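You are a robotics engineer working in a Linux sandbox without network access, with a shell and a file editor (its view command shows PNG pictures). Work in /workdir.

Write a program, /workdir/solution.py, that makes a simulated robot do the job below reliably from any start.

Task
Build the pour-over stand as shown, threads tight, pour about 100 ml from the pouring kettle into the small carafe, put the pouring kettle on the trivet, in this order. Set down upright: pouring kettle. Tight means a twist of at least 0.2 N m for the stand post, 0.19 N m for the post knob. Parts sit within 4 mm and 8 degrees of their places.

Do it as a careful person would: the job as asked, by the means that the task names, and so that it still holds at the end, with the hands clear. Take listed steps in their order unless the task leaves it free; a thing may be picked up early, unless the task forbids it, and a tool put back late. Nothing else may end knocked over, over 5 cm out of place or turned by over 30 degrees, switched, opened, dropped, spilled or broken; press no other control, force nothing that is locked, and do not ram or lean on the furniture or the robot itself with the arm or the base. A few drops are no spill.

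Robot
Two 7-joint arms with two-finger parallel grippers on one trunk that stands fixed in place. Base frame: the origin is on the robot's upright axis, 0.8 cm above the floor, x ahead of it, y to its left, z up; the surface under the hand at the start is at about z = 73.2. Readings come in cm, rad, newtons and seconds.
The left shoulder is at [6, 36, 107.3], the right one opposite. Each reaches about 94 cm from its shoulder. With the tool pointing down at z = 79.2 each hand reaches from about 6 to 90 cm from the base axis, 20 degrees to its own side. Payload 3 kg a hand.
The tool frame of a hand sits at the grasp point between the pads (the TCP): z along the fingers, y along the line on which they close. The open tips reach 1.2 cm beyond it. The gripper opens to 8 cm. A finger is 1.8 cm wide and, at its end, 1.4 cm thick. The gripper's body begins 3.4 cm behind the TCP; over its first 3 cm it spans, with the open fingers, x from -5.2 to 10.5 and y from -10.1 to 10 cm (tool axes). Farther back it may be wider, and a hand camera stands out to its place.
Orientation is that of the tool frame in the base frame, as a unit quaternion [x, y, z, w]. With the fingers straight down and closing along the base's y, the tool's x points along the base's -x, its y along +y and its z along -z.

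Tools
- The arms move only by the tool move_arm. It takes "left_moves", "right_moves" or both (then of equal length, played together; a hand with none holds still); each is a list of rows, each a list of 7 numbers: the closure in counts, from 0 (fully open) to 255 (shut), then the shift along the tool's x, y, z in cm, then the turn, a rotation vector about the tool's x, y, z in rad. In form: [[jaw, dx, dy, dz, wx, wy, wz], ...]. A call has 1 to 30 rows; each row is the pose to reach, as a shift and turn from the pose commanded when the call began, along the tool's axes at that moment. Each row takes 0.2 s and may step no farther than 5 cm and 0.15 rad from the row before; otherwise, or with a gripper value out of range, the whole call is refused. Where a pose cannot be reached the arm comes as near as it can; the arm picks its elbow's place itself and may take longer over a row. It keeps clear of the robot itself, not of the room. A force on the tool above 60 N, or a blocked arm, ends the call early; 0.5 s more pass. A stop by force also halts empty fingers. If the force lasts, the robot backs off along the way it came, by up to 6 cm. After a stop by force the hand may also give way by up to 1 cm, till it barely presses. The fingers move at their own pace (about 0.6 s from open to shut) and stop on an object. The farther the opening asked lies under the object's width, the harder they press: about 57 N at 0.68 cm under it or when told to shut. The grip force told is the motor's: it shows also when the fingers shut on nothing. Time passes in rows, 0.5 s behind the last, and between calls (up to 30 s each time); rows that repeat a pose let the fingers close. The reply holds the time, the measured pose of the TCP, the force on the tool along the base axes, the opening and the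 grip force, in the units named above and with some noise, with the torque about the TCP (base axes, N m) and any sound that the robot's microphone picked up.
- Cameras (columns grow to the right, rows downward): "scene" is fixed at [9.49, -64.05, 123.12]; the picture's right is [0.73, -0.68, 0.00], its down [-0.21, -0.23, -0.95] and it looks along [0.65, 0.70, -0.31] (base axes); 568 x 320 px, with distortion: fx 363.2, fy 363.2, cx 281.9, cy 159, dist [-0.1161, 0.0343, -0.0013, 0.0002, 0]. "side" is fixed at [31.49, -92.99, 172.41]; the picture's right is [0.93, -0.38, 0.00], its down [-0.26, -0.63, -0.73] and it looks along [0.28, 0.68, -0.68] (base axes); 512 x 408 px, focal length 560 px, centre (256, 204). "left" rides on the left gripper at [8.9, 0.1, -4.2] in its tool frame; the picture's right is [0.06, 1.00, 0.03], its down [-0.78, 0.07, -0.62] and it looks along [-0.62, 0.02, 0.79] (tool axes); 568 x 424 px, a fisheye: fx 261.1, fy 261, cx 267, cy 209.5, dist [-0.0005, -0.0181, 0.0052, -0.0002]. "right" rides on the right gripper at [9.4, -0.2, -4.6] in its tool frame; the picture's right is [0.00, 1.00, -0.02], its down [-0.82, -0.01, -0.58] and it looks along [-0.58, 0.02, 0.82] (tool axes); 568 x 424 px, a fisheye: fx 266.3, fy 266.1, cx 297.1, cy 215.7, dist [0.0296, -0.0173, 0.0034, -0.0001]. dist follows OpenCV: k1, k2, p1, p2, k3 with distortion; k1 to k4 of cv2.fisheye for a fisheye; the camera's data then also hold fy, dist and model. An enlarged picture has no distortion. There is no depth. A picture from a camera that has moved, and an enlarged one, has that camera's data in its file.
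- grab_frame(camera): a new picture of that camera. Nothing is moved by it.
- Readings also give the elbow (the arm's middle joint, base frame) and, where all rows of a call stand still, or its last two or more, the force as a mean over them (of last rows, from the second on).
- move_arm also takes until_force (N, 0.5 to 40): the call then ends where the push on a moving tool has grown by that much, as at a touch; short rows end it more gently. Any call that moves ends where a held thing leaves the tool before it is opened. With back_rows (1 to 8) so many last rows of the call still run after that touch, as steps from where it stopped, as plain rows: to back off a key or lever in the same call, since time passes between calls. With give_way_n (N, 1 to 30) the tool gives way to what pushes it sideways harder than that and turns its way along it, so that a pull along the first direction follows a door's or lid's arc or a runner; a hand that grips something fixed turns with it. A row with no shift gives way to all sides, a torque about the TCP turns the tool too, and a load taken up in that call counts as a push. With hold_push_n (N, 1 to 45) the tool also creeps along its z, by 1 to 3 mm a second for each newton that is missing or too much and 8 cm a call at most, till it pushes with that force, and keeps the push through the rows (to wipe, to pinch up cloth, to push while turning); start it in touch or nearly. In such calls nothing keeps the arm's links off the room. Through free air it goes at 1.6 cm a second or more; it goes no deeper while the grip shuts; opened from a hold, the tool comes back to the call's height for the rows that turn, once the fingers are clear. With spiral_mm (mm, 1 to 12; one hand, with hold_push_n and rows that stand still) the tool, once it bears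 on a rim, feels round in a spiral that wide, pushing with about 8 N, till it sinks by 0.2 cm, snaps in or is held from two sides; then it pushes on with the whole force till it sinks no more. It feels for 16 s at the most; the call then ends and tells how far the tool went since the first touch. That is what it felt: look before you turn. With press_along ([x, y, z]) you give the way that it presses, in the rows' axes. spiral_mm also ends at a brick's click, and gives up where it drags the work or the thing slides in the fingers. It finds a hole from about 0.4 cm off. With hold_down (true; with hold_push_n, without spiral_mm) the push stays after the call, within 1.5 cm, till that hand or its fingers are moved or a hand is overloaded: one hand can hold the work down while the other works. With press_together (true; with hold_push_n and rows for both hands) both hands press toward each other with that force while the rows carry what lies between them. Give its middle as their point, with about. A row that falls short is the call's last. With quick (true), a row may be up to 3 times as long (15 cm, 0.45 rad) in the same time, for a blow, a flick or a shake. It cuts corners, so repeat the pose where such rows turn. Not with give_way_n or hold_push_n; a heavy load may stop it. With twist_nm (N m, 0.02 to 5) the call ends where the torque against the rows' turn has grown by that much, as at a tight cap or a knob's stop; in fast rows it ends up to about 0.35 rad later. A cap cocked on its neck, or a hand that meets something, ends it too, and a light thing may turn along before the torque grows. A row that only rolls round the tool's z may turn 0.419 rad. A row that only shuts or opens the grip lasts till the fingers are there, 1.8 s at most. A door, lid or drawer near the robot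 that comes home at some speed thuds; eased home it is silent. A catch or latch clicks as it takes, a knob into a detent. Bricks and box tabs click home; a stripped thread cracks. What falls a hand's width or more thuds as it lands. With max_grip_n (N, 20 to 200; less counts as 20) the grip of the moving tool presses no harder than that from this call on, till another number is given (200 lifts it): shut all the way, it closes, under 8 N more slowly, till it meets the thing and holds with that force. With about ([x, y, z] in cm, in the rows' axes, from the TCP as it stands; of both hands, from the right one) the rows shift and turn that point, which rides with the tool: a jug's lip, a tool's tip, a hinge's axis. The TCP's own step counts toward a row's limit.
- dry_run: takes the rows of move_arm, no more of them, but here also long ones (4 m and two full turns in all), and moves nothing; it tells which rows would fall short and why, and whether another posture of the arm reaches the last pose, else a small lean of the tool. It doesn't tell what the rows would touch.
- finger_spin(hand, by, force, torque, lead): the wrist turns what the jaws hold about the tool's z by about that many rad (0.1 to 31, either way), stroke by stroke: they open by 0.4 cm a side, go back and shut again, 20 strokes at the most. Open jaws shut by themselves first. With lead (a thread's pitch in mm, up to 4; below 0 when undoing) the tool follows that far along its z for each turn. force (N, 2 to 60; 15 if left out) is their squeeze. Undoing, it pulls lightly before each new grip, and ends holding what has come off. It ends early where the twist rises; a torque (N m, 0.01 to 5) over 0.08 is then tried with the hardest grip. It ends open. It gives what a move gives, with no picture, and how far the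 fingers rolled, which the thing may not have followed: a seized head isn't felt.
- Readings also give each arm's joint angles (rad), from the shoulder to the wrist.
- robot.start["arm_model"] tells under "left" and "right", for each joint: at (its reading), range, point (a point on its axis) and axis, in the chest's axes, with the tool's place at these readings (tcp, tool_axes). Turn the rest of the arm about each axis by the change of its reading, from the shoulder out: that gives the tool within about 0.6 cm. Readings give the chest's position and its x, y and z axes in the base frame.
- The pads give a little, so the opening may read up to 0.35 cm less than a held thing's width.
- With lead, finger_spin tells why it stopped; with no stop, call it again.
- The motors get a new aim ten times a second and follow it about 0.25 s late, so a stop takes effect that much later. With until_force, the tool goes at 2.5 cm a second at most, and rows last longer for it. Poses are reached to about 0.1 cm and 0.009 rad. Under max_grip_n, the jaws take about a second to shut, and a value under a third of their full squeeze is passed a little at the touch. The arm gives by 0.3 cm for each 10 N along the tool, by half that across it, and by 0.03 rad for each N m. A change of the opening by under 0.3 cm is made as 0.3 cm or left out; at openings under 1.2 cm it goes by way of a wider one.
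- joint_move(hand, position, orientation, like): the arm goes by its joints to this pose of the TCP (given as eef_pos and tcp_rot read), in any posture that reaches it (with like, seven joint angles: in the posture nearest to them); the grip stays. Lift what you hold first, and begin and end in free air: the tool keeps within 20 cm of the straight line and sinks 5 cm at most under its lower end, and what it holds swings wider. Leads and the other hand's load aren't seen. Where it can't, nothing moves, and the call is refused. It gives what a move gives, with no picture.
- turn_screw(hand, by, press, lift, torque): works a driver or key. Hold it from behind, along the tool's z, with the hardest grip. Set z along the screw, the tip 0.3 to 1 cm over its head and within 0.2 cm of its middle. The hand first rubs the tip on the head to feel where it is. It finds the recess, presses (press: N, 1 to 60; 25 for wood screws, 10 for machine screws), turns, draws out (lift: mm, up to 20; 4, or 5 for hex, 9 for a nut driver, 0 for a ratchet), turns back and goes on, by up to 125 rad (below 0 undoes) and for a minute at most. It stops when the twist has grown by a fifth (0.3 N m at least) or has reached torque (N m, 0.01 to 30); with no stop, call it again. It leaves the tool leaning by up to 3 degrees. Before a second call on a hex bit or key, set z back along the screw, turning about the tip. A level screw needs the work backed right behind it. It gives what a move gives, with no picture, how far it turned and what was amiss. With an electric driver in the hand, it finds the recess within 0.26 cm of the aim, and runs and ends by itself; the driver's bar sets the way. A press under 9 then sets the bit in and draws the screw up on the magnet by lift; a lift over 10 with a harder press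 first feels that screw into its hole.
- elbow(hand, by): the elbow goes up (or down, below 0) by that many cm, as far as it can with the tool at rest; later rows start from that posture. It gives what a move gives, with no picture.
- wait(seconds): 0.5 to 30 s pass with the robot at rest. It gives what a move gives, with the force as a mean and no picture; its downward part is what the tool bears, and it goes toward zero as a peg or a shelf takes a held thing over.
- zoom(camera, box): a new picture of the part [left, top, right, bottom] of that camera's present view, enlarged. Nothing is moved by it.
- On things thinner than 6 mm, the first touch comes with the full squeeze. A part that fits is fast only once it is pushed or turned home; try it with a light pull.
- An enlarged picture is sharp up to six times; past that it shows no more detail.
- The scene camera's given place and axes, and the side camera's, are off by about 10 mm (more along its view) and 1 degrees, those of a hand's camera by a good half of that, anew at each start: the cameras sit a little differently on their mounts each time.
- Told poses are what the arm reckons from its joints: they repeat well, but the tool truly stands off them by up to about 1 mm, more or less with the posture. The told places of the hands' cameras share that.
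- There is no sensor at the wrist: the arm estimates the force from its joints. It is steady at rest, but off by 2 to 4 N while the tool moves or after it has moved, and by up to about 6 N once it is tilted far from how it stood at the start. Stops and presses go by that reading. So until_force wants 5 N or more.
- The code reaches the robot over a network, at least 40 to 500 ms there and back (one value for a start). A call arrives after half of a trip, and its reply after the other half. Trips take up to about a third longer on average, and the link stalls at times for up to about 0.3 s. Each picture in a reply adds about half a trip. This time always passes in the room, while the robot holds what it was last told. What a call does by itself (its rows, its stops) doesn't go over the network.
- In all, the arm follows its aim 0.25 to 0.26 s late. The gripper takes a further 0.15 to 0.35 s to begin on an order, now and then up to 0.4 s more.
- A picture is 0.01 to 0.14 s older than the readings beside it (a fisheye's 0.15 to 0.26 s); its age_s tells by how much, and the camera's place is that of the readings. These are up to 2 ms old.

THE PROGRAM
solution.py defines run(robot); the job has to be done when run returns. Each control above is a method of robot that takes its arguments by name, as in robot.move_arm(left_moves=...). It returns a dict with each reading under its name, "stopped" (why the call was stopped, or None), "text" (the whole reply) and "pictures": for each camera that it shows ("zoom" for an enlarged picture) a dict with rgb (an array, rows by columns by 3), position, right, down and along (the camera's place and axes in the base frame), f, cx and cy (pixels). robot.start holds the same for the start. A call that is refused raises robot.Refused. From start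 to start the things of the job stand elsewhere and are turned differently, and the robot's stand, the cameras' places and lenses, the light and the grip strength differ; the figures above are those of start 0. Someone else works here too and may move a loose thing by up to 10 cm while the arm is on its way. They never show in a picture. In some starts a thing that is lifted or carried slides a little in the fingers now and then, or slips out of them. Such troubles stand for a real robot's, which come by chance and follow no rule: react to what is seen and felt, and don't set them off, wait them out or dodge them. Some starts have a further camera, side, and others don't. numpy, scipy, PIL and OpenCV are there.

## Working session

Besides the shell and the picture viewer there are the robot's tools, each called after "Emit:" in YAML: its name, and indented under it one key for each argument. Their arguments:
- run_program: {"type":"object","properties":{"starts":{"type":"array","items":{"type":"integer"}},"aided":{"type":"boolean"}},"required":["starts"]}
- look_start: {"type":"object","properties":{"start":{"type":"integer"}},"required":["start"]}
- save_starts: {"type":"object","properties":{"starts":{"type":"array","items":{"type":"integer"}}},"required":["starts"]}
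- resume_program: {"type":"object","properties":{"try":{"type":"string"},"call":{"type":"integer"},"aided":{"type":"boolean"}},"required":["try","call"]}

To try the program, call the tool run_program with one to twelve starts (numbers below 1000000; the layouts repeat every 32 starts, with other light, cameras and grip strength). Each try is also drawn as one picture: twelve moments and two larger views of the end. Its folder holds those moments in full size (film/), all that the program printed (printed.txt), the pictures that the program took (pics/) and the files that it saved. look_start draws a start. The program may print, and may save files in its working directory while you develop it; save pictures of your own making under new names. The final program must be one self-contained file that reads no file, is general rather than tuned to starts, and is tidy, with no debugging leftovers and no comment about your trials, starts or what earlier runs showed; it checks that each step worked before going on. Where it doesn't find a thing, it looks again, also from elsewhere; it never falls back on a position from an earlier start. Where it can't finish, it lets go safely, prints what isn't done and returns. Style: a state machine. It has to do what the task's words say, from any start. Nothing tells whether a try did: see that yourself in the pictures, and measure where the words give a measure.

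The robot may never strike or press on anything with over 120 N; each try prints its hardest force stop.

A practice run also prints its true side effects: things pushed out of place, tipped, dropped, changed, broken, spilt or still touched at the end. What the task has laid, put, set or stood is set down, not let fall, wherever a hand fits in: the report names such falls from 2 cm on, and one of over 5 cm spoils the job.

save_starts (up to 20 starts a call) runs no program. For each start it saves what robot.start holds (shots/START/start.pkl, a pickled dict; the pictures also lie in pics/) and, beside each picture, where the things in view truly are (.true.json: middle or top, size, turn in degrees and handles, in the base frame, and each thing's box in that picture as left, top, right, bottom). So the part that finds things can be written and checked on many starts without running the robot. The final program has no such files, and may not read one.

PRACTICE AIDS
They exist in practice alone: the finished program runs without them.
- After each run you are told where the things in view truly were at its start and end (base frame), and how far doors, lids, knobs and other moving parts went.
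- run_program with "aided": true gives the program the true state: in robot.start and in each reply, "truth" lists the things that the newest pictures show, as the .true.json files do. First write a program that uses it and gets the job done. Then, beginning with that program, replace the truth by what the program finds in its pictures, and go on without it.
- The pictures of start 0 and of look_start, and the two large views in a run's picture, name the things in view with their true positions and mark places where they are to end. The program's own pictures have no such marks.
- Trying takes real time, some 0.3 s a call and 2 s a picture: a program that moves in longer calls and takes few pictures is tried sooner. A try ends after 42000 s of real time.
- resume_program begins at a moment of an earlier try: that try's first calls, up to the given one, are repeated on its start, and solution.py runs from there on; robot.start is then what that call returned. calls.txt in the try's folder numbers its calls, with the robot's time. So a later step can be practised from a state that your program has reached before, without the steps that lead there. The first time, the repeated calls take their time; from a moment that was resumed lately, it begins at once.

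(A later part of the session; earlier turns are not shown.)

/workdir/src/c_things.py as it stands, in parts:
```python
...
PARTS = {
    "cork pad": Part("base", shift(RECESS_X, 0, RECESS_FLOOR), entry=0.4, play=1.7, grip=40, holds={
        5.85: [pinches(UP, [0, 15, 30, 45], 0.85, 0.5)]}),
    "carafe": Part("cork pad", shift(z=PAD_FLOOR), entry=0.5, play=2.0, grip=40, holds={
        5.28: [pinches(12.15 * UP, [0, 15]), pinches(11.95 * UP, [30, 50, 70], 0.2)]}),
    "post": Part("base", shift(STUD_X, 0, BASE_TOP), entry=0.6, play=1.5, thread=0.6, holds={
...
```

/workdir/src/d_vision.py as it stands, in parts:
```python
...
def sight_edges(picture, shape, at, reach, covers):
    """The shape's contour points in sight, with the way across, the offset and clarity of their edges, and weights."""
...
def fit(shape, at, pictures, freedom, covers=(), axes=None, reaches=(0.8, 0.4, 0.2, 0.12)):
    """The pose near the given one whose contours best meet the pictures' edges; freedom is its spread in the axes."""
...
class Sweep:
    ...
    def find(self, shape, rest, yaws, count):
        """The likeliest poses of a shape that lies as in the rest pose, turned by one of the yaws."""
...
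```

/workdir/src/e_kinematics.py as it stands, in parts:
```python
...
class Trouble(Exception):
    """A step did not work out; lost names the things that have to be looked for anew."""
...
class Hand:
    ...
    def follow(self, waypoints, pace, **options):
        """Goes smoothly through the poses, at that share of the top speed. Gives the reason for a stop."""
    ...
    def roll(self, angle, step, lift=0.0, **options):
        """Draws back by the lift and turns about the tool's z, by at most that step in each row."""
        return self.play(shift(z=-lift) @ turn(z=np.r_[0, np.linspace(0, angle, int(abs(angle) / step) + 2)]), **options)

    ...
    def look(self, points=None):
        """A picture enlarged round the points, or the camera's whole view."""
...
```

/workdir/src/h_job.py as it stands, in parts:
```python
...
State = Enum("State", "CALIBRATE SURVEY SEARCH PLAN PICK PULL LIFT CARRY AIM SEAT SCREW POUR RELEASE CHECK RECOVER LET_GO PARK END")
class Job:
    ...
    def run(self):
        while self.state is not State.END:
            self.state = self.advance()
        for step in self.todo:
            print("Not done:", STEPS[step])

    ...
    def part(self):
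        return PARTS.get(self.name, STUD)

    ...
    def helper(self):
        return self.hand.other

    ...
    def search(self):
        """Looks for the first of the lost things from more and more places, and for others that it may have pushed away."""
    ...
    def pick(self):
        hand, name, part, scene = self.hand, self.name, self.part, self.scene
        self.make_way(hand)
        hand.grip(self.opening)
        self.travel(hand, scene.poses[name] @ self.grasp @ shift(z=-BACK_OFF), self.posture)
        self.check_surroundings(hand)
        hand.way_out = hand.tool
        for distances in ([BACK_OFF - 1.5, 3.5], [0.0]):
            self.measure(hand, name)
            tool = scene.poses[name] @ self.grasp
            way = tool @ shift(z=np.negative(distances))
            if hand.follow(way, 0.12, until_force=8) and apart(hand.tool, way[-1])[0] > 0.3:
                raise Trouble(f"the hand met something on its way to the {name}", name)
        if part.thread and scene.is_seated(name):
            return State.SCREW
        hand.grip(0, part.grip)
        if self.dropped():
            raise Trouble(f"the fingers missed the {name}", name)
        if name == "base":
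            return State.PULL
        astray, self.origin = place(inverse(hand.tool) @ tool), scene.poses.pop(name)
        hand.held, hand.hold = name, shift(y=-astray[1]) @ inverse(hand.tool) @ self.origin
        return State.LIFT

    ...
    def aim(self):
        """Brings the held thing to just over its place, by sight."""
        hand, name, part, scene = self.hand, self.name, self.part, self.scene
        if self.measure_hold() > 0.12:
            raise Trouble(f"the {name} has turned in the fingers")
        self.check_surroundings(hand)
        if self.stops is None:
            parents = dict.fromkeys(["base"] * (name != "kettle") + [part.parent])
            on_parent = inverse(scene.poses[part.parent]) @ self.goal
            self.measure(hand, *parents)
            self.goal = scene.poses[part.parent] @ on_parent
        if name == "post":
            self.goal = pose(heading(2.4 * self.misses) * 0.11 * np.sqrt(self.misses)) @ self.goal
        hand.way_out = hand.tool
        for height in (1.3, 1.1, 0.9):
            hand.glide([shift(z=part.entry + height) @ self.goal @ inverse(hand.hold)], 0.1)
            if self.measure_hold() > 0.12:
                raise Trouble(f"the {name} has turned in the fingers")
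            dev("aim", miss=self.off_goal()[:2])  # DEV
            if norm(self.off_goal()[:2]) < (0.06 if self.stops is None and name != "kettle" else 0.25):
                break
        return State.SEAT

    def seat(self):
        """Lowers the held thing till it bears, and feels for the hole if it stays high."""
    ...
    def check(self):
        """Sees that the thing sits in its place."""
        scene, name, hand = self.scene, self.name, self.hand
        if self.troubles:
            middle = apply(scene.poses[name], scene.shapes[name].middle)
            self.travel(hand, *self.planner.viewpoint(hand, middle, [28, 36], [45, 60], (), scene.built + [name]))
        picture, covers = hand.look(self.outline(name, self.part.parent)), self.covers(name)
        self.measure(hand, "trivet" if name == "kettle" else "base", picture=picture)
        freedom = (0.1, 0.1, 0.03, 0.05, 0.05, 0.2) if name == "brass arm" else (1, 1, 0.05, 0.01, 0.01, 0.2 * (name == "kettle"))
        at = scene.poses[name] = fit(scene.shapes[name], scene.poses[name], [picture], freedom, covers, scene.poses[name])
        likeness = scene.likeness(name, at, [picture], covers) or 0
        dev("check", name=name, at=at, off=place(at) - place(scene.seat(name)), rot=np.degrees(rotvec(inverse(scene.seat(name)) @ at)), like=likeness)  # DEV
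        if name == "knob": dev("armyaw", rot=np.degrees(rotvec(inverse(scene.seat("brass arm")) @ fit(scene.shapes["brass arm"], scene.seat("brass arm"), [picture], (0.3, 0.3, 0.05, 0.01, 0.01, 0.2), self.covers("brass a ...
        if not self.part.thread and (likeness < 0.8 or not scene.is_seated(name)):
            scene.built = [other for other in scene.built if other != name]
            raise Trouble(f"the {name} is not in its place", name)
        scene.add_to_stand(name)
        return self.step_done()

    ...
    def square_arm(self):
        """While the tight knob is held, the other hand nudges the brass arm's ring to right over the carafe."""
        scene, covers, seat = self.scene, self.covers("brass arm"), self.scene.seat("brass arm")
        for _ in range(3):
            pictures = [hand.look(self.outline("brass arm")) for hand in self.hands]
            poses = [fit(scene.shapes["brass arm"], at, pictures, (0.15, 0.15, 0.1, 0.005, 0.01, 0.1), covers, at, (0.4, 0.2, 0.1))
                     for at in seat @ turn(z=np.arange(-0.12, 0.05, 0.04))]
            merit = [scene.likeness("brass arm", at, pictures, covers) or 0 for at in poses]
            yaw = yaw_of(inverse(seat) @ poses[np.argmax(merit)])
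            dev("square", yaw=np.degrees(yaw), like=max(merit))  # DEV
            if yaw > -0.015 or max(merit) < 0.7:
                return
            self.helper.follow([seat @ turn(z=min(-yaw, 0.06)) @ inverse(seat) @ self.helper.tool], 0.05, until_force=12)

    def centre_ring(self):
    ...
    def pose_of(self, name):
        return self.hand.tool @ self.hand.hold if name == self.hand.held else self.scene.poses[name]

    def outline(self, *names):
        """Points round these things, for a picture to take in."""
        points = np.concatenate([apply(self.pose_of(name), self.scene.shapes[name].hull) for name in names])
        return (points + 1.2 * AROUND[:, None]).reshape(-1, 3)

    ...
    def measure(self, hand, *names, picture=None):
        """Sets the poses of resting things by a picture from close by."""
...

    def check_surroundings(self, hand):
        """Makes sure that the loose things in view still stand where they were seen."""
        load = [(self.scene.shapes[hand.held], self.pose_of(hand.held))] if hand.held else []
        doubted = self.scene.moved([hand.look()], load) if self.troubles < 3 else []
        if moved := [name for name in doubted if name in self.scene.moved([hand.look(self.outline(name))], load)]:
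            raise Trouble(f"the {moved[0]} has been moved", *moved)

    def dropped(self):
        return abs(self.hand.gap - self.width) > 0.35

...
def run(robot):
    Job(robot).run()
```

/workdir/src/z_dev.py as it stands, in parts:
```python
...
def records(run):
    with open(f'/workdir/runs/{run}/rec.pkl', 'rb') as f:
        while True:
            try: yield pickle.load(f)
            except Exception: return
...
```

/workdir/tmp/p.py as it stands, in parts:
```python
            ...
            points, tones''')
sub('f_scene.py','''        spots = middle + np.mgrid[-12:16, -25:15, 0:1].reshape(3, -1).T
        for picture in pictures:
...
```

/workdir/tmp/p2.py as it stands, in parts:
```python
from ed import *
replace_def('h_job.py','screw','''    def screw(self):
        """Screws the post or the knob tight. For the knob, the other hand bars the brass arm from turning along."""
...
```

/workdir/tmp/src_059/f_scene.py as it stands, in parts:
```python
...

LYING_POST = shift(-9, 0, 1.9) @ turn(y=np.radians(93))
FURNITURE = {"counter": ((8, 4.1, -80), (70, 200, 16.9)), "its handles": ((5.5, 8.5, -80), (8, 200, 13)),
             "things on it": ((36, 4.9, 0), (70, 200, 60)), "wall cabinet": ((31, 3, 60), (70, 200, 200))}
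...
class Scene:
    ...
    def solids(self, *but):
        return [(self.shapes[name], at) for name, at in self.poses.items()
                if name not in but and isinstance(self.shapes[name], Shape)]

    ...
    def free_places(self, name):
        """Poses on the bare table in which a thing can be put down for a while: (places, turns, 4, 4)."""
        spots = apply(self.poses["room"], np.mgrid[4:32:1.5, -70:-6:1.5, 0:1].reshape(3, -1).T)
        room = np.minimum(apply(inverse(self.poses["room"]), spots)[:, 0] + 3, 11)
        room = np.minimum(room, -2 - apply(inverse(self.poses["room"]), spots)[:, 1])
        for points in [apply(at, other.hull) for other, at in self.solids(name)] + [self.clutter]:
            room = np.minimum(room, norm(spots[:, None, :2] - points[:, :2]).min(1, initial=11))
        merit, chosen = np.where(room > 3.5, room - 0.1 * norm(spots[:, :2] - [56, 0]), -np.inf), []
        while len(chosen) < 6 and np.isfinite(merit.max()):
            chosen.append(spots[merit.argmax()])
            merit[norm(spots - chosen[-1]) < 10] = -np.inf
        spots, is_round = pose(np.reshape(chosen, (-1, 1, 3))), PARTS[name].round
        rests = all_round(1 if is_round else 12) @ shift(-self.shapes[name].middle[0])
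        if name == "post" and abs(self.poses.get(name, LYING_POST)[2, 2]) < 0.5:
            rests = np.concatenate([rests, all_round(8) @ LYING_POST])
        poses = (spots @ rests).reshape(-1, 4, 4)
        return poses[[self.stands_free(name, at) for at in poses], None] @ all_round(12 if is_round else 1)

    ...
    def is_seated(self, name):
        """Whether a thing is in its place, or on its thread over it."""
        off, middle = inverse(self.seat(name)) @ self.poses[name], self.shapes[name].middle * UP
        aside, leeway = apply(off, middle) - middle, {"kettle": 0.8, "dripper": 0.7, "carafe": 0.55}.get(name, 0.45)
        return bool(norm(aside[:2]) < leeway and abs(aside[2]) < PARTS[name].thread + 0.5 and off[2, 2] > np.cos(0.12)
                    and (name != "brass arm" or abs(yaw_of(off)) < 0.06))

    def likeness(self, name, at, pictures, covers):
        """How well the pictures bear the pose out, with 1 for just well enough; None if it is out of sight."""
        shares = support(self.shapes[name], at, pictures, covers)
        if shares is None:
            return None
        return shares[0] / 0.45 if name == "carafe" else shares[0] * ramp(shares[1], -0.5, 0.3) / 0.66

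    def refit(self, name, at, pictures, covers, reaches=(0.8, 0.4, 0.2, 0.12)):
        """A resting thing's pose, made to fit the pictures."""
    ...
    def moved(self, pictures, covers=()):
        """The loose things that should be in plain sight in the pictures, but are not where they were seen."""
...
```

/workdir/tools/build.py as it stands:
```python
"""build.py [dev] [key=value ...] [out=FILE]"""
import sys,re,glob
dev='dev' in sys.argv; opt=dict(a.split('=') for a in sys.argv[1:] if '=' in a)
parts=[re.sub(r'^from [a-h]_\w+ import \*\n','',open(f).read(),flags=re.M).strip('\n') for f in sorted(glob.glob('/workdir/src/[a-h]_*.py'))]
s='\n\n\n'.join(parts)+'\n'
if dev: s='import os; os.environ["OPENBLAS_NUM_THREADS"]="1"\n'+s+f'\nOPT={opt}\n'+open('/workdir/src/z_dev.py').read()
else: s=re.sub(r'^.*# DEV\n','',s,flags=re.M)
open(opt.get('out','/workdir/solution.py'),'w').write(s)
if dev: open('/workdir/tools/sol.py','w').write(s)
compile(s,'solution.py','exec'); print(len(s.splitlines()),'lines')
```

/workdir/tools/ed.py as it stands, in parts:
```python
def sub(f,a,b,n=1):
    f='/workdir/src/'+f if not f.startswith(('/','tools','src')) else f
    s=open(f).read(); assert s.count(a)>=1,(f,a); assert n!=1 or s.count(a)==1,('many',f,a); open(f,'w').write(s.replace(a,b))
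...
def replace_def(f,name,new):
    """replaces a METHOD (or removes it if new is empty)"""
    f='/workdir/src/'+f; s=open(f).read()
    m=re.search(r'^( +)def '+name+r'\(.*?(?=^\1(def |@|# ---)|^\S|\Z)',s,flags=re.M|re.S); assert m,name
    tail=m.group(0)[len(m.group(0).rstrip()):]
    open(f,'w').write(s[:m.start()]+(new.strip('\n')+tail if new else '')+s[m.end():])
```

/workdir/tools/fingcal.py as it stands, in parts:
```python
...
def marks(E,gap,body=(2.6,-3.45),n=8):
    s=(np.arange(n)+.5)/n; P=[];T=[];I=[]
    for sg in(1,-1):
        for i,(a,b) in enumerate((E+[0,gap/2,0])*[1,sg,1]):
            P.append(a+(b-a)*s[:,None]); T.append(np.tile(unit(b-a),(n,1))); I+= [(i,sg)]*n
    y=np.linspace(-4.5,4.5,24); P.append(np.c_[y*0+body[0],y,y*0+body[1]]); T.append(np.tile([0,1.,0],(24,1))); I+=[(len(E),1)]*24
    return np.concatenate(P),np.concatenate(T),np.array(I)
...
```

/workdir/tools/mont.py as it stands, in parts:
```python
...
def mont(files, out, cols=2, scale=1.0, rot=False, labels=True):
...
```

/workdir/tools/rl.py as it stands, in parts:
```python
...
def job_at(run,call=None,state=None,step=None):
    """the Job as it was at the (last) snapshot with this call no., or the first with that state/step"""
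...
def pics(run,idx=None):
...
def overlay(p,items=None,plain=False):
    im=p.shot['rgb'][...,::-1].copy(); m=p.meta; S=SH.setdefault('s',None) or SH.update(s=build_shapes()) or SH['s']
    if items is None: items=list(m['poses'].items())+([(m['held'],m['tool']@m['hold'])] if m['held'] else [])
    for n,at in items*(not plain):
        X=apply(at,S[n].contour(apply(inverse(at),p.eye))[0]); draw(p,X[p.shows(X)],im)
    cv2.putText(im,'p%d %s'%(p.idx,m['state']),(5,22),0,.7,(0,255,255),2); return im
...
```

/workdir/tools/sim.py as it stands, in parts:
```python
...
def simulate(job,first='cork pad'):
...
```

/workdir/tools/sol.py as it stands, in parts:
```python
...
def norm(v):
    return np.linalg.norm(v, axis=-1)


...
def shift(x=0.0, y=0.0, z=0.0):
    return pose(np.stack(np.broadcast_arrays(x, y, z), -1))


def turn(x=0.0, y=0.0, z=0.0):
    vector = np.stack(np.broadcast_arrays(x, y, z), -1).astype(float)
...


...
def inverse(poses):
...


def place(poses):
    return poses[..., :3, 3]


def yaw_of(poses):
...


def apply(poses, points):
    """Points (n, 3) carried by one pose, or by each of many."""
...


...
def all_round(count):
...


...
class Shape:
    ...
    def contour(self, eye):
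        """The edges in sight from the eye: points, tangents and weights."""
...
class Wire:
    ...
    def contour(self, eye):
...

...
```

```bash
cd /workdir; PYTHONPATH=tools python - <<'EOF'
from ed import *
replace_def('h_job.py','check_surroundings','''
    def check_surroundings(self, hand):
        """Makes sure that the loose things in view of either hand still stand where they were seen."""
        load = [(self.scene.shapes[hand.held], self.pose_of(hand.held))] if hand.held else []
        for each in (hand, hand.other)[:max(3 - self.troubles, 0)]:
            doubted = self.scene.moved([each.look()], load)
            if moved := [name for name in doubted if name in self.scene.moved([each.look(self.outline(name))], load)]:
                raise Trouble(f"the {moved[0]} has been moved", *moved)
''')
sub('f_scene.py','''LYING_POST = shift(-9, 0, 1.9) @ turn(y=np.radians(93))
''','''LYING = {"post": shift(-9, 0, 1.9) @ turn(y=np.radians(93)), "dripper": shift(-3.3, 0, 2.07) @ turn(y=np.radians(70)),
         "carafe": shift(-6, 0, 3.7) @ turn(y=np.radians(95)), "knob": shift(-1, 0, 1.35) @ turn(y=np.pi / 2)}
''')
sub('f_scene.py','''        if name == "post" and abs(self.poses.get(name, LYING_POST)[2, 2]) < 0.5:
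            rests = np.concatenate([rests, all_round(8) @ LYING_POST])''','''        if name == "post" and abs(self.poses.get(name, LYING[name])[2, 2]) < 0.5:
            rests = np.concatenate([rests, all_round(8) @ LYING[name]])''')
sub('f_scene.py','''        if name == "post":
            lying = [self.refit(name, at, pictures, covers) for at in sweep.find(shape, LYING_POST, turns, 8)]''','''        if name in LYING:
            lying = [self.refit(name, at, pictures, covers) for at in sweep.find(shape, LYING[name], turns, 8)]''')
sub('h_job.py','''        """While the tight knob is held, the other hand nudges the brass arm's ring to right over the carafe."""''',
'''        """Brings the brass arm's ring to right over the carafe: onward by the tight knob, or back by a nudge of the other hand."""''')
sub('h_job.py','''            if yaw > -0.015 or max(merit) < 0.7:
                return
            self.helper.follow([seat @ turn(z=min(-yaw, 0.06)) @ inverse(seat) @ self.helper.tool], 0.05, until_force=12)
''','''            if abs(yaw) < 0.015 or max(merit) < 0.7:
                return
            if yaw > 0:
                self.hand.roll(yaw + 0.01, 0.01)
            else:
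                self.helper.follow([seat @ turn(z=min(-yaw, 0.06)) @ inverse(seat) @ self.helper.tool], 0.05, until_force=12)
''')
EOF
python tools/build.py dev; cd tools; cat > t1.py <<'EOF'
from rl import *
from multiprocessing import Pool
def one(run):
    job=job_at(run,state='PLAN'); sc=job.scene; out=[]
    want={}
    for r in records(run):
        if r[0]=='dev' and r[1]=='check' and r[2]['name'] in ('carafe','cork pad','dripper'): want[r[3]]=('check',r[2]['name'],r[2]['at'])
        if r[0]=='dev' and r[1]=='measure' and r[2]['name']=='base': base=r[2]['at']
        if r[0]=='dev' and r[1]=='measure' and r[2]['name']=='cork pad': want[r[3]]=('cork',base,r[2])
    for p in pics(run,want):
        m=p.meta; w=want[p.idx]; sc.poses=dict(m['poses']); sc.built=m['built']
        if w[0]=='check':
            n=w[1]; cov=sc.solids(n); res=[]
            for st in [w[2],*w[2]@all_round(4)@turn(y=.07)]:
                at=fit(sc.shapes[n],st,[p],(1,1,.2,.1,.1,0),cov,st); res.append((sc.likeness(n,at,[p],cov) or 0,np.degrees(np.arccos(min(at[2,2],1)))))
            out.append('%s %.2f/%.1f %.2f/%.1f'%(n[:4],*res[0],*max(res)))
        elif m['state']=='AIM':
            sh=sc.shapes['cork pad']; at=w[2]['at']; e=sight_edges(p,sh,at,.2,sc.solids('cork pad')+[(sc.shapes['carafe'],m['tool']@m['hold'])])
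            t=np.array(m['truth']['cork pad']['centre'])[:2]; b=place(w[1]@PARTS['cork pad'].seat)[:2]; c=place(at)[:2]
            out.append('| share %.2f err base %.2f cork %.2f mid %.2f |'%(e[-1].sum()/sh.contour(apply(inverse(at),p.eye))[2].sum() if e else 0,norm(b-t),norm(c-t),norm((b+c)/2-t)))
    return run[4:]+' '+' '.join(out)
with Pool(2) as P: print('\n'.join(P.map(one,[os.path.basename(d) for d in sorted(glob.glob('/workdir/runs/060_*')+glob.glob('/workdir/runs/059_*')+glob.glob('/workdir/runs/057_*'))])))
EOF
python t1.py
```

```text
2152 linesmultiprocessing.pool.RemoteTraceback: 
"""
Traceback (most recent call last):
  File "/workdir/tools/t1.py", line 9, in one
    if r[0]=='dev' and r[1]=='measure' and r[2]['name']=='cork pad': want[r[3]]=('cork',base,r[2])
                                                                                        ^^^^
UnboundLocalError: cannot access local variable 'base' where it is not associated with a value
"""

The above exception was the direct cause of the following exception:

Traceback (most recent call last):
  File "/workdir/tools/t1.py", line 22, in <module>
    with Pool(2) as P: print('\n'.join(P.map(one,[os.path.basename(d) for d in sorted(glob.glob('/workdir/runs/060_*')+glob.glob('/workdir/runs/059_*')+glob.glob('/workdir/runs/057_*'))])))
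                                       ~~~~~^^^^^^^^^^^^^^^^^^^^^^^^^^^^^^^^^^^^^^^^^^^^^^^^^^^^^^^^^^^^^^^^^^^^^^^^^^^^^^^^^^^^^^^^^^^^^^^^^^^^^^^^^^^^^^^^^^^^^^^^^^^^^^^^^^^^^^^^^^^^^^^
UnboundLocalError: cannot access local variable 'base' where it is not associated with a value
```

```bash
cd /workdir/tools; sed -i 's/    want={}/    want={}; base=None/' t1.py; python t1.py 2>&1 | tail -32 | cut -c1-200
```

```text
start102 cork 1.35/1.9 1.35/1.9 | share 0.52 err base 0.25 cork 0.26 mid 0.25 | cara 1.83/0.4 1.83/0.4 drip 1.48/1.0 1.48/1.0
start103 cork 1.38/0.9 1.43/4.4 | share 0.43 err base 0.21 cork 0.02 mid 0.11 | cara 1.68/0.1 1.68/0.1 drip 1.46/0.9 1.46/0.9
start104 cork 1.29/0.7 1.34/2.2 | share 0.46 err base 0.07 cork 0.07 mid 0.04 | cara 1.65/1.1 1.84/0.8 drip 1.50/0.6 1.50/0.6
start105 cork 1.32/1.1 1.33/4.6 | share 0.43 err base 0.13 cork 0.09 mid 0.09 | cara 1.90/4.2 1.90/4.2 drip 1.33/0.8 1.34/0.8
start106 cork 1.37/0.4 1.44/3.0 | share 0.46 err base 0.15 cork 0.19 mid 0.16 | cara 1.87/0.7 1.87/0.7 drip 1.49/0.3 1.49/0.3
start107 cork 1.42/2.2 1.44/0.3 | share 0.45 err base 0.10 cork 0.19 mid 0.15 | cara 1.77/0.6 1.79/0.9 drip 1.37/0.6 1.37/0.6
start108 cork 1.42/3.3 1.43/0.6 | share 0.44 err base 0.11 cork 0.10 mid 0.08 | cara 1.79/0.7 1.79/0.7 drip 1.21/2.6 1.36/0.7
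start109 cork 1.34/0.7 1.41/3.2 | share 0.51 err base 0.14 cork 0.12 mid 0.13 | cara 1.88/0.7 1.88/0.7 drip 1.47/0.4 1.47/0.5
start110 cork 1.31/1.1 1.33/2.5 | share 0.49 err base 0.18 cork 0.16 mid 0.15 | cara 1.70/0.6 1.83/0.5 drip 1.44/0.7 1.44/0.7
start111 cork 1.45/1.4 1.47/0.7 cara 1.85/0.5 1.85/0.5 drip 1.46/0.8 1.47/0.8
start128 cork 1.39/1.7 1.45/1.9 | share 0.54 err base 0.06 cork 0.15 mid 0.11 | cara 1.75/0.3 1.94/1.1 drip 1.48/0.5 1.49/0.4
start129 cork 1.26/2.0 1.28/2.9 | share 0.48 err base 0.16 cork 0.11 mid 0.13 | cara 1.93/0.8 1.93/0.8 drip 1.48/0.8 1.48/0.7
start130 cork 1.35/1.6 1.36/4.7 | share 0.46 err base 0.08 cork 0.21 mid 0.15 | cara 1.72/0.1 1.72/0.4 drip 1.41/1.1 1.41/1.0
start138 cork 1.46/0.8 1.46/0.8 | share 0.43 err base 0.12 cork 0.06 mid 0.08 | cara 1.82/0.6 1.83/0.7 drip 1.42/0.6 1.42/0.6
start16 cork 1.35/0.6 1.40/3.0 | share 0.19 err base 0.11 cork 0.23 mid 0.15 | cara 1.72/0.7 1.72/0.7
start17 cork 1.44/2.4 1.44/2.4 | share 0.46 err base 0.04 cork 0.16 mid 0.09 | cara 1.58/1.4 1.66/0.7 drip 1.41/0.7 1.42/0.7
start18 cork 1.39/2.5 1.42/5.1 | share 0.47 err base 0.10 cork 0.04 mid 0.07 | cara 1.65/0.5 1.78/0.7 drip 1.37/0.9 1.38/0.9
start19 cork 1.36/2.1 1.38/4.1 | share 0.41 err base 0.08 cork 0.21 mid 0.14 | cara 1.63/0.5 1.64/0.6 drip 1.40/0.7 1.40/0.7
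start20 cork 1.13/0.4 1.13/0.4
start21 cork 1.27/1.2 1.27/3.2 cara 1.91/0.4 1.91/0.4 drip 1.48/0.8 1.48/0.8
start132 cork 1.44/2.8 1.44/2.8 | share 0.51 err base 0.03 cork 0.04 mid 0.04 | cara 1.70/1.0 1.70/1.0 drip 1.38/2.8 1.49/0.8
start48 cork 1.33/0.4 1.38/2.8 | share 0.20 err base 0.15 cork 0.26 mid 0.20 | cara 1.73/0.9 1.73/0.9 drip 1.49/0.5 1.49/0.5
start49 cork 1.46/3.5 1.46/3.5 | share 0.44 err base 0.04 cork 0.16 mid 0.10 | cara 1.67/0.3 1.67/0.3 drip 1.48/0.8 1.48/0.9
start50 cork 1.39/2.3 1.39/2.3 | share 0.48 err base 0.18 cork 0.09 mid 0.13 | cara 1.80/0.5 1.80/0.5 drip 1.41/0.8 1.41/0.8
start51 cork 1.34/2.6 1.34/3.0 | share 0.44 err base 0.07 cork 0.12 mid 0.08 | cara 1.56/1.3 1.65/1.3 drip 1.34/2.7 1.43/0.8
start52 cork 1.43/0.3 1.43/0.3 | share 0.41 err base 0.14 cork 0.08 mid 0.07 | cara 1.75/2.0 1.76/2.0 drip 1.45/0.6 1.46/0.5
start53 cork 1.33/0.8 1.37/3.4 | share 0.32 err base 0.16 cork 0.38 mid 0.16 | cara 1.90/3.4 1.90/3.4
start80 cork 1.37/0.9 1.38/1.8 | share 0.54 err base 0.22 cork 0.07 mid 0.14 | cara 1.75/0.6 1.86/0.7 drip 1.38/0.5 1.40/0.5
start84 cork 1.43/0.5 1.43/0.5 | share 0.34 err base 0.03 cork 0.15 mid 0.09 | cara 1.75/1.0 1.75/1.0 drip 1.47/0.7 1.47/0.7
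start85 cork 1.35/2.6 1.37/3.7 cara 1.92/0.8 1.95/1.1 drip 1.32/2.5 1.39/0.7
```

```bash
cd /workdir; PYTHONPATH=tools python - <<'EOF'
from ed import *
sub('h_job.py','''            parents = dict.fromkeys(["base"] * (name != "kettle") + [part.parent])
            on_parent = inverse(scene.poses[part.parent]) @ self.goal
            self.measure(hand, *parents)
''','''            marks = {"trivet": ["trivet"], "post": ["base", "post"], "brass arm": ["base", "brass arm"]}
            on_parent = inverse(scene.poses[part.parent]) @ self.goal
            self.measure(hand, *marks.get(part.parent, ["base"]))
''')
sub('h_job.py','''        freedom = (0.1, 0.1, 0.03, 0.05, 0.05, 0.2) if name == "brass arm" else (1, 1, 0.05, 0.01, 0.01, 0.2 * (name == "kettle"))
''','''        freedom = {"brass arm": (0.1, 0.1, 0.03, 0.05, 0.05, 0.2), "carafe": (1, 1, 0.2, 0.1, 0.1, 0),
                   "kettle": (1, 1, 0.05, 0.01, 0.01, 0.2)}.get(name, (1, 1, 0.05, 0.01, 0.01, 0))
''')
sub('f_scene.py','''        return bool(norm(aside[:2]) < leeway and abs(aside[2]) < PARTS[name].thread + 0.5 and off[2, 2] > np.cos(0.12)
                    and (name != "brass arm" or abs(yaw_of(off)) < 0.06))''','''        return bool(norm(aside[:2]) < leeway and abs(aside[2]) < PARTS[name].thread + 0.5
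                    and off[2, 2] > np.cos(0.045 if name == "carafe" else 0.12)
                    and (name != "brass arm" or abs(yaw_of(off)) < 0.06))''')
EOF
python tools/build.py dev; cd tools; python rel.py 057 | grep -E "^10[235]"; python rel.py 059; cat > t1.py <<'EOF'
from rl import *
from multiprocessing import Pool
def one(run):
    job=job_at(run,state='CHECK',step='carafe'); sc=job.scene
    idx=[r[3] for r in records(run) if r[0]=='dev' and r[1]=='check' and r[2]['name']=='carafe'][0]
    p=next(pics(run,[idx])); job.hand.look=lambda *a:p; job.travel=lambda *a:0; job.troubles=0; out=[]
    import sol; sol.dev=lambda tag,**k: out.append('%.1f %.2f'%(norm(k['rot']),k['like'])) if tag=='check' else 0
    try: job.check()
    except Trouble as e: out.append(str(e))
    return run[9:]+': '+' '.join(out)
with Pool(2) as P: print(', '.join(P.map(one,[os.path.basename(d) for d in sorted(glob.glob('/workdir/runs/060_*')+glob.glob('/workdir/runs/059_*')+glob.glob('/workdir/runs/057_*')+glob.glob('/workdir/runs/052_*')) if not d.endswith('t20')])))
job=job_at('060:53',state='SEARCH',step='knob'); sc=job.scene; import sol; sol.dev=lambda tag,**k:print(tag,k)
P=list(pics('060:53',[124,125])); t=time.time(); print(sc.search(['dripper'],P,place(sc.poses['dripper']),25),time.time()-t, apply(sc.poses['dripper'],sc.shapes['dripper'].middle),sc.poses['dripper'][:3,2])
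mont([overlay(p,[('dripper',sc.poses['dripper'])]) for p in P],'/workdir/tmp/a.png',2,.8)
import sim; job.hand.held=None; job.state=State.PLAN; sc.poses['knob']=sc.seat('knob'); print(sim.simulate(job,'dripper'))
EOF
python t1.py
```

```text
2154 lines
102  armyaw 1  base 0.0/-1°  cara-base 0.15  cara-cork 0.20/6.5  cork-base 0.05  drip-arm 0.08  drip-base 0.11
103  armyaw 0  base 0.1/0°  cara-base 0.05  cara-cork 0.00/6.6  cork-base 0.05  drip-arm 0.14  drip-base 0.06
105  armyaw -1  base 0.1/1°  cara-base 0.18  cara-cork 0.10/6.7  cork-base 0.08  drip-arm 0.06  drip-base 0.14
16  base 0.4/-8°  cara-base 0.25  cara-cork 0.22/6.6  cork-base 0.07
17  armyaw -1  base 0.2/-1°  cara-base 0.27  cara-cork 0.22/6.5  cork-base 0.05  drip-arm 0.03  drip-base 0.23
18  armyaw -1  base 0.1/0°  cara-base 0.20  cara-cork 0.20/6.6  cork-base 0.02  drip-arm 0.13  drip-base 0.21
19  armyaw -1  base 1.0/-6°  cara-base 0.11  cara-cork 0.20/6.6  cork-base 0.11  drip-arm 0.17  drip-base 0.26
20  base 0.0/0°
21  armyaw 0  base 0.3/-1°  cara-base 0.07  cara-cork 0.14/6.5  cork-base 0.08  drip-arm 0.06  drip-base 0.08
128  armyaw 0  base 0.1/-1°  cara-base 0.09  cara-cork 0.14/6.5  cork-base 0.12  drip-arm 0.03  drip-base 0.03
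129  armyaw 0  base 0.1/0°  cara-base 0.33  cara-cork 0.22/6.6  cork-base 0.11  drip-arm 0.09  drip-base 0.09
130  armyaw 1  base 0.7/-12°  cara-base 0.30  cara-cork 0.20/6.6  cork-base 0.10  drip-arm 0.10  drip-base 0.30
138  armyaw 0  base 2.1/-19°  cara-base 0.25  cara-cork 0.14/6.6  cork-base 0.15  drip-arm 0.14  drip-base 0.15
64: 0.6 1.92, 65: 0.7 1.97, 66: 0.6 1.86, 67: 0.7 1.86, 68: 0.3 1.84, 69: 0.8 1.94, 70: 0.4 1.82, 71: 0.6 1.86, 72: 0.8 1.90, 73: 1.1 1.58, 74: 0.5 1.76, 75: 0.2 1.87, 102: 0.5 1.84, 103: 0.1 1.69, 104: 1.1 1.65, 105: 4.2 1.89 the carafe is not in its place, 106: 0.9 1.86, 107: 0.6 1.82, 108: 0.6 1.79, 109: 0.7 1.90, 110: 0.7 1.70, 111: 0.6 1.85, 128: 0.4 1.77, 129: 0.8 1.94, 130: 0.1 1.71, 138: 0.6 1.82, 16: 0.6 1.75, 17: 1.4 1.58, 18: 0.6 1.67, 19: 0.6 1.59, 21: 0.5 1.90, 132: 1.0 1.71, 48: 1.1 1.71, 49: 0.5 1.63, 50: 0.6 1.83, 51: 1.3 1.56, 52: 2.0 1.73, 53: 4.9 1.72 the carafe is not in its place, 80: 0.4 1.75, 84: 1.0 1.75, 85: 0.7 1.93
search {'name': 'dripper', 'merit': [np.float64(1.3917817026661472), np.float64(1.3869529377718333), np.float64(1.386952937771833)]}
[] 2.1201047897338867 [72.76 12.2  76.74] [ 0.12 -0.93  0.35]
aim {'miss': array([0., 0.])}
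seat {'high': np.float64(0.0)}
ring {'aside': np.float64(-1.4210854715202004e-14)}
aim {'miss': array([0., 0.])}
seat {'high': np.float64(0.0)}
drip:R2.8 kett:R3.2 view3.2 | swing 51 cpu 3
```

```bash
cd /workdir; python tools/build.py dev resume=060_start53; sed -n '104p;105p;423p;424p' runs/060_start53/calls.txt | cut -c1-120
```

```text
2154 lines
104 188.1 s move_arm
105 188.4 s zoom
423 760.9 s zoom
424 762.5 s move_arm
```

Emit:
resume_program:
  try: "060_start53"
  call: 423
  aided: true

```text
start 53: the program ran to its end; ended at 1287 s after 274 calls; force stops 0; side effects: none; picture: runs/061_start53/film.png
truly, at the start (base frame, cm): cork pad middle [66.6, 6.3, 74.4], turned 98.0 degrees; small carafe middle [91.3, 9.5, 79.8], turned 147.0 degrees; brass arm middle [63.8, -9.7, 74.7], turned -112.0 degrees; cone dripper middle [72.5, 18.3, 77.3], turned 47.0 degrees; stand post middle [61.3, 19.4, 74.8], turned 148.0 degrees; post knob middle [77.4, 2.8, 74.6], turned 130.0 degrees; pouring kettle middle [65.2, -42.8, 78.8], turned -32.0 degrees; trivet top [62.0, -26.8, 74.4], turned 161.0 degrees
truly, at the end (base frame, cm): cork pad middle [76.0, -13.7, 75.8], turned 98.0 degrees; small carafe middle [75.8, -13.3, 82.5], turned 88.0 degrees; brass arm middle [76.2, -9.9, 91.2], turned -89.0 degrees; cone dripper middle [76.2, -13.8, 92.6], turned -119.0 degrees; stand post middle [76.1, -4.5, 84.4], turned 87.0 degrees; post knob middle [76.1, -4.5, 93.1], turned 121.0 degrees; pouring kettle middle [61.4, -26.4, 79.6], turned -31.0 degrees; trivet top [62.0, -26.8, 74.4], turned 161.0 degrees
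truly, parts that move: sample box inner wall turns from 90 (shut) to 0 (open) degrees: -0 at the start, -0 to -0 on the way, -0 at the end; sample box wall top turns from 90 (shut) to 0 (open) degrees: -0 at the start, -0 to -0 on the way, -0 at the end; sample box front wall turns from 90 (shut) to 0 (open) degrees: -0 at the start, -0 to -0 on the way, -0 at the end; sample box left front ear turns from 90 (shut) to 0 (open) degrees: -0 at the start, -0 to -0 on the way, -0 at the end; sample box right front ear turns from 90 (shut) to 0 (open) degrees: -0 at the start, -0 to -0 on the way, -0 at the end; sample box left side turns from 90 (shut) to 0 (open) degrees: -0 at the start, -0 to -0 on the way, -0 at the end; sample box right side turns from 90 (shut) to 0 (open) degrees: -0 at the start, -0 to -0 on the way, -0 at the end
Trouble in AIM: the dripper has been moved
poured 99 cpu 27
```

Emit:
resume_program:
  try: "060_start53"
  call: 104
  aided: true

```text
start 53: the program ran to its end; ended at 875 s after 391 calls; force stops 0; side effects: none; picture: runs/062_start53/film.png
truly, at the start (base frame, cm): cork pad middle [66.6, 6.3, 74.4], turned 98.0 degrees; small carafe middle [91.3, 9.5, 79.8], turned 147.0 degrees; brass arm middle [63.8, -9.7, 74.7], turned -112.0 degrees; cone dripper middle [72.5, 18.3, 77.3], turned 47.0 degrees; stand post middle [61.3, 19.4, 74.8], turned 148.0 degrees; post knob middle [77.4, 2.8, 74.6], turned 130.0 degrees; pouring kettle middle [65.2, -42.8, 78.8], turned -32.0 degrees; trivet top [62.0, -26.8, 74.4], turned 161.0 degrees
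truly, at the end (base frame, cm): cork pad middle [76.0, -13.8, 75.8], turned 98.0 degrees; small carafe middle [76.1, -13.7, 82.3], turned 88.0 degrees; brass arm middle [76.1, -10.0, 91.0], turned -90.0 degrees; cone dripper middle [72.5, 18.3, 77.3], turned 47.0 degrees; stand post middle [76.1, -4.6, 84.4], turned 56.0 degrees; post knob middle [61.5, -3.9, 74.6], turned -174.0 degrees; pouring kettle middle [65.2, -42.8, 78.8], turned -32.0 degrees; trivet top [62.0, -26.8, 74.4], turned 161.0 degrees; stand base middle [76.1, -10.6, 75.2], turned -90.0 degrees; trivet middle [62.0, -26.8, 74.1], turned -109.0 degrees
truly, parts that move: sample box inner wall turns from 90 (shut) to 0 (open) degrees: -0 at the start, -0 to -0 on the way, -0 at the end; sample box wall top turns from 90 (shut) to 0 (open) degrees: -0 at the start, -0 to -0 on the way, -0 at the end; sample box front wall turns from 90 (shut) to 0 (open) degrees: -0 at the start, -0 to -0 on the way, -0 at the end; sample box left front ear turns from 90 (shut) to 0 (open) degrees: -0 at the start, -0 to -0 on the way, -0 at the end; sample box right front ear turns from 90 (shut) to 0 (open) degrees: -0 at the start, -0 to -0 on the way, -0 at the end
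Trouble in CHECK: the carafe is not in its place
Trouble in CHECK: the carafe is not in its place
Trouble in CHECK: the carafe is not in its place
Trouble in CHECK: the carafe is not in its place
Trouble in PICK: the fingers missed the brass arm
Trouble in LIFT: the right hand did not arrive: stopped in row 7 (right hand): the held thing left the tool; the commanded pose is now the measured one
poured 0 cpu 53
```

```bash
cd /workdir; grep -v -E "^ *(measure|hold|aim|stroke|twist)|^(RECOVER|CARRY|AIM|LIFT|RELEASE|SEAT)" runs/062_start53/log.txt | cut -c1-140 | head -50; grep -B5 "missed the brass" runs/062_start53/log.txt | cut -c1-200
```

```text
CHECK ['carafe'] left  call 104 t 188.1 cpu 1 cost 0.0
    check p0 carafe off=[-0.31  0.72  0.37] rot=[-1.36  3.16 -0.  ] like=1.78 err=[ 0.17 -0.33 -0.06]
Trouble in CHECK: the carafe is not in its place
SEARCH ['carafe'] left  call 106 t 190.0 cpu 1 cost 0.0
    search p2 carafe merit=[1.76 1.75 0.49]
SEARCH ['carafe'] left  call 117 t 209.6 cpu 4 cost 0.8
PLAN ['carafe'] left  call 117 t 209.6 cpu 4 cost 0.8
CHECK ['carafe'] left  call 117 t 209.6 cpu 4 cost 0.8
    check p3 carafe off=[-0.27  0.67  0.36] rot=[-1.01  3.33  0.15] like=1.9 err=[ 0.07 -0.31 -0.08]
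Trouble in CHECK: the carafe is not in its place
SEARCH ['carafe'] left  call 122 t 219.3 cpu 4 cost 1.1
    search p5 carafe merit=[1.77 1.77 0.52]
SEARCH ['carafe'] left  call 133 t 233.2 cpu 7 cost 0.8
PLAN ['carafe'] left  call 133 t 233.2 cpu 7 cost 0.8
PICK ['carafe'] right  call 133 t 233.2 cpu 8 cost 1.6
    around p6 dripper like=1.07
    seat p13 high=0.18
CHECK ['carafe'] right  call 154 t 271.7 cpu 10 cost 0.8
    check p14 carafe off=[-0.33  0.29  0.12] rot=[-2.66  1.63  0.01] like=1.84 err=[ 0.07 -0.   -0.31]
Trouble in CHECK: the carafe is not in its place
SEARCH ['carafe'] right  call 158 t 276.0 cpu 10 cost 0.8
    search p16 carafe merit=[1.73 1.71 0.49]
SEARCH ['carafe'] right  call 166 t 285.9 cpu 13 cost 0.9
PLAN ['carafe'] right  call 166 t 285.9 cpu 13 cost 0.9
CHECK ['carafe'] right  call 166 t 285.9 cpu 13 cost 0.9
    check p17 carafe off=[-0.47 -0.17  0.3 ] rot=[-3.33 -1.2   0.13] like=1.57 err=[ 0.01 -0.16 -0.13]
Trouble in CHECK: the carafe is not in its place
SEARCH ['carafe'] right  call 170 t 293.2 cpu 13 cost 0.8
    search p19 carafe merit=[1.82 1.73 0.3 ]
SEARCH ['carafe'] right  call 178 t 302.1 cpu 16 cost 0.8
PLAN ['carafe'] right  call 178 t 302.1 cpu 16 cost 0.8
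PICK ['carafe'] right  call 178 t 302.1 cpu 18 cost 1.6
    seat p27 high=0.19
CHECK ['carafe'] right  call 201 t 343.5 cpu 19 cost 0.8
    check p28 carafe off=[0.06 0.05 0.13] rot=[ 0.26 -0.27  0.  ] like=1.83 err=[-0.    0.   -0.09]
PLAN ['post'] right  call 204 t 346.4 cpu 20 cost 0.8
PICK ['post'] left via call 204 t 346.4 cpu 26 cost 8.2
    seat p37 high=-0.03
PLAN ['post'] left via call 231 t 401.6 cpu 29 cost 1.0
PICK ['post'] right  call 231 t 401.6 cpu 32 cost 1.8
    around p38 dripper like=1.1
    around p39 post like=1.07
    seat p47 high=-0.11
SCREW ['post'] right  call 256 t 443.6 cpu 33 cost 0.9
    axis p47 far=0.1 angle=0.01
    screw p77 to_go=-0.98 vain=4
CHECK ['post'] right  call 397 t 699.7 cpu 38 cost 0.9
    check p78 post off=[-0.12  0.02 -0.  ] rot=[-0.13  0.    0.  ] like=1.39 err=[-0.06 -0.02 -0.11]
PLAN ['brass arm'] right  call 398 t 699.7 cpu 38 cost 0.9
PICK ['brass arm'] right  call 398 t 699.7 cpu 39 cost 2.0
    check p78 post off=[-0.12  0.02 -0.  ] rot=[-0.13  0.    0.  ] like=1.39 err=[-0.06 -0.02 -0.11]
PLAN ['brass arm'] right  call 398 t 699.7 cpu 38 cost 0.9
PICK ['brass arm'] right  call 398 t 699.7 cpu 39 cost 2.0
    measure p81 brass arm by=[-0.12 -0.03  0.  ] like=1.44 err=[-0.07 -0.05 -0.16]
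    measure p82 brass arm by=[-0.03  0.04  0.  ] like=1.44 err=[-0.09 -0.02 -0.16]
Trouble in PICK: the fingers missed the brass arm
```

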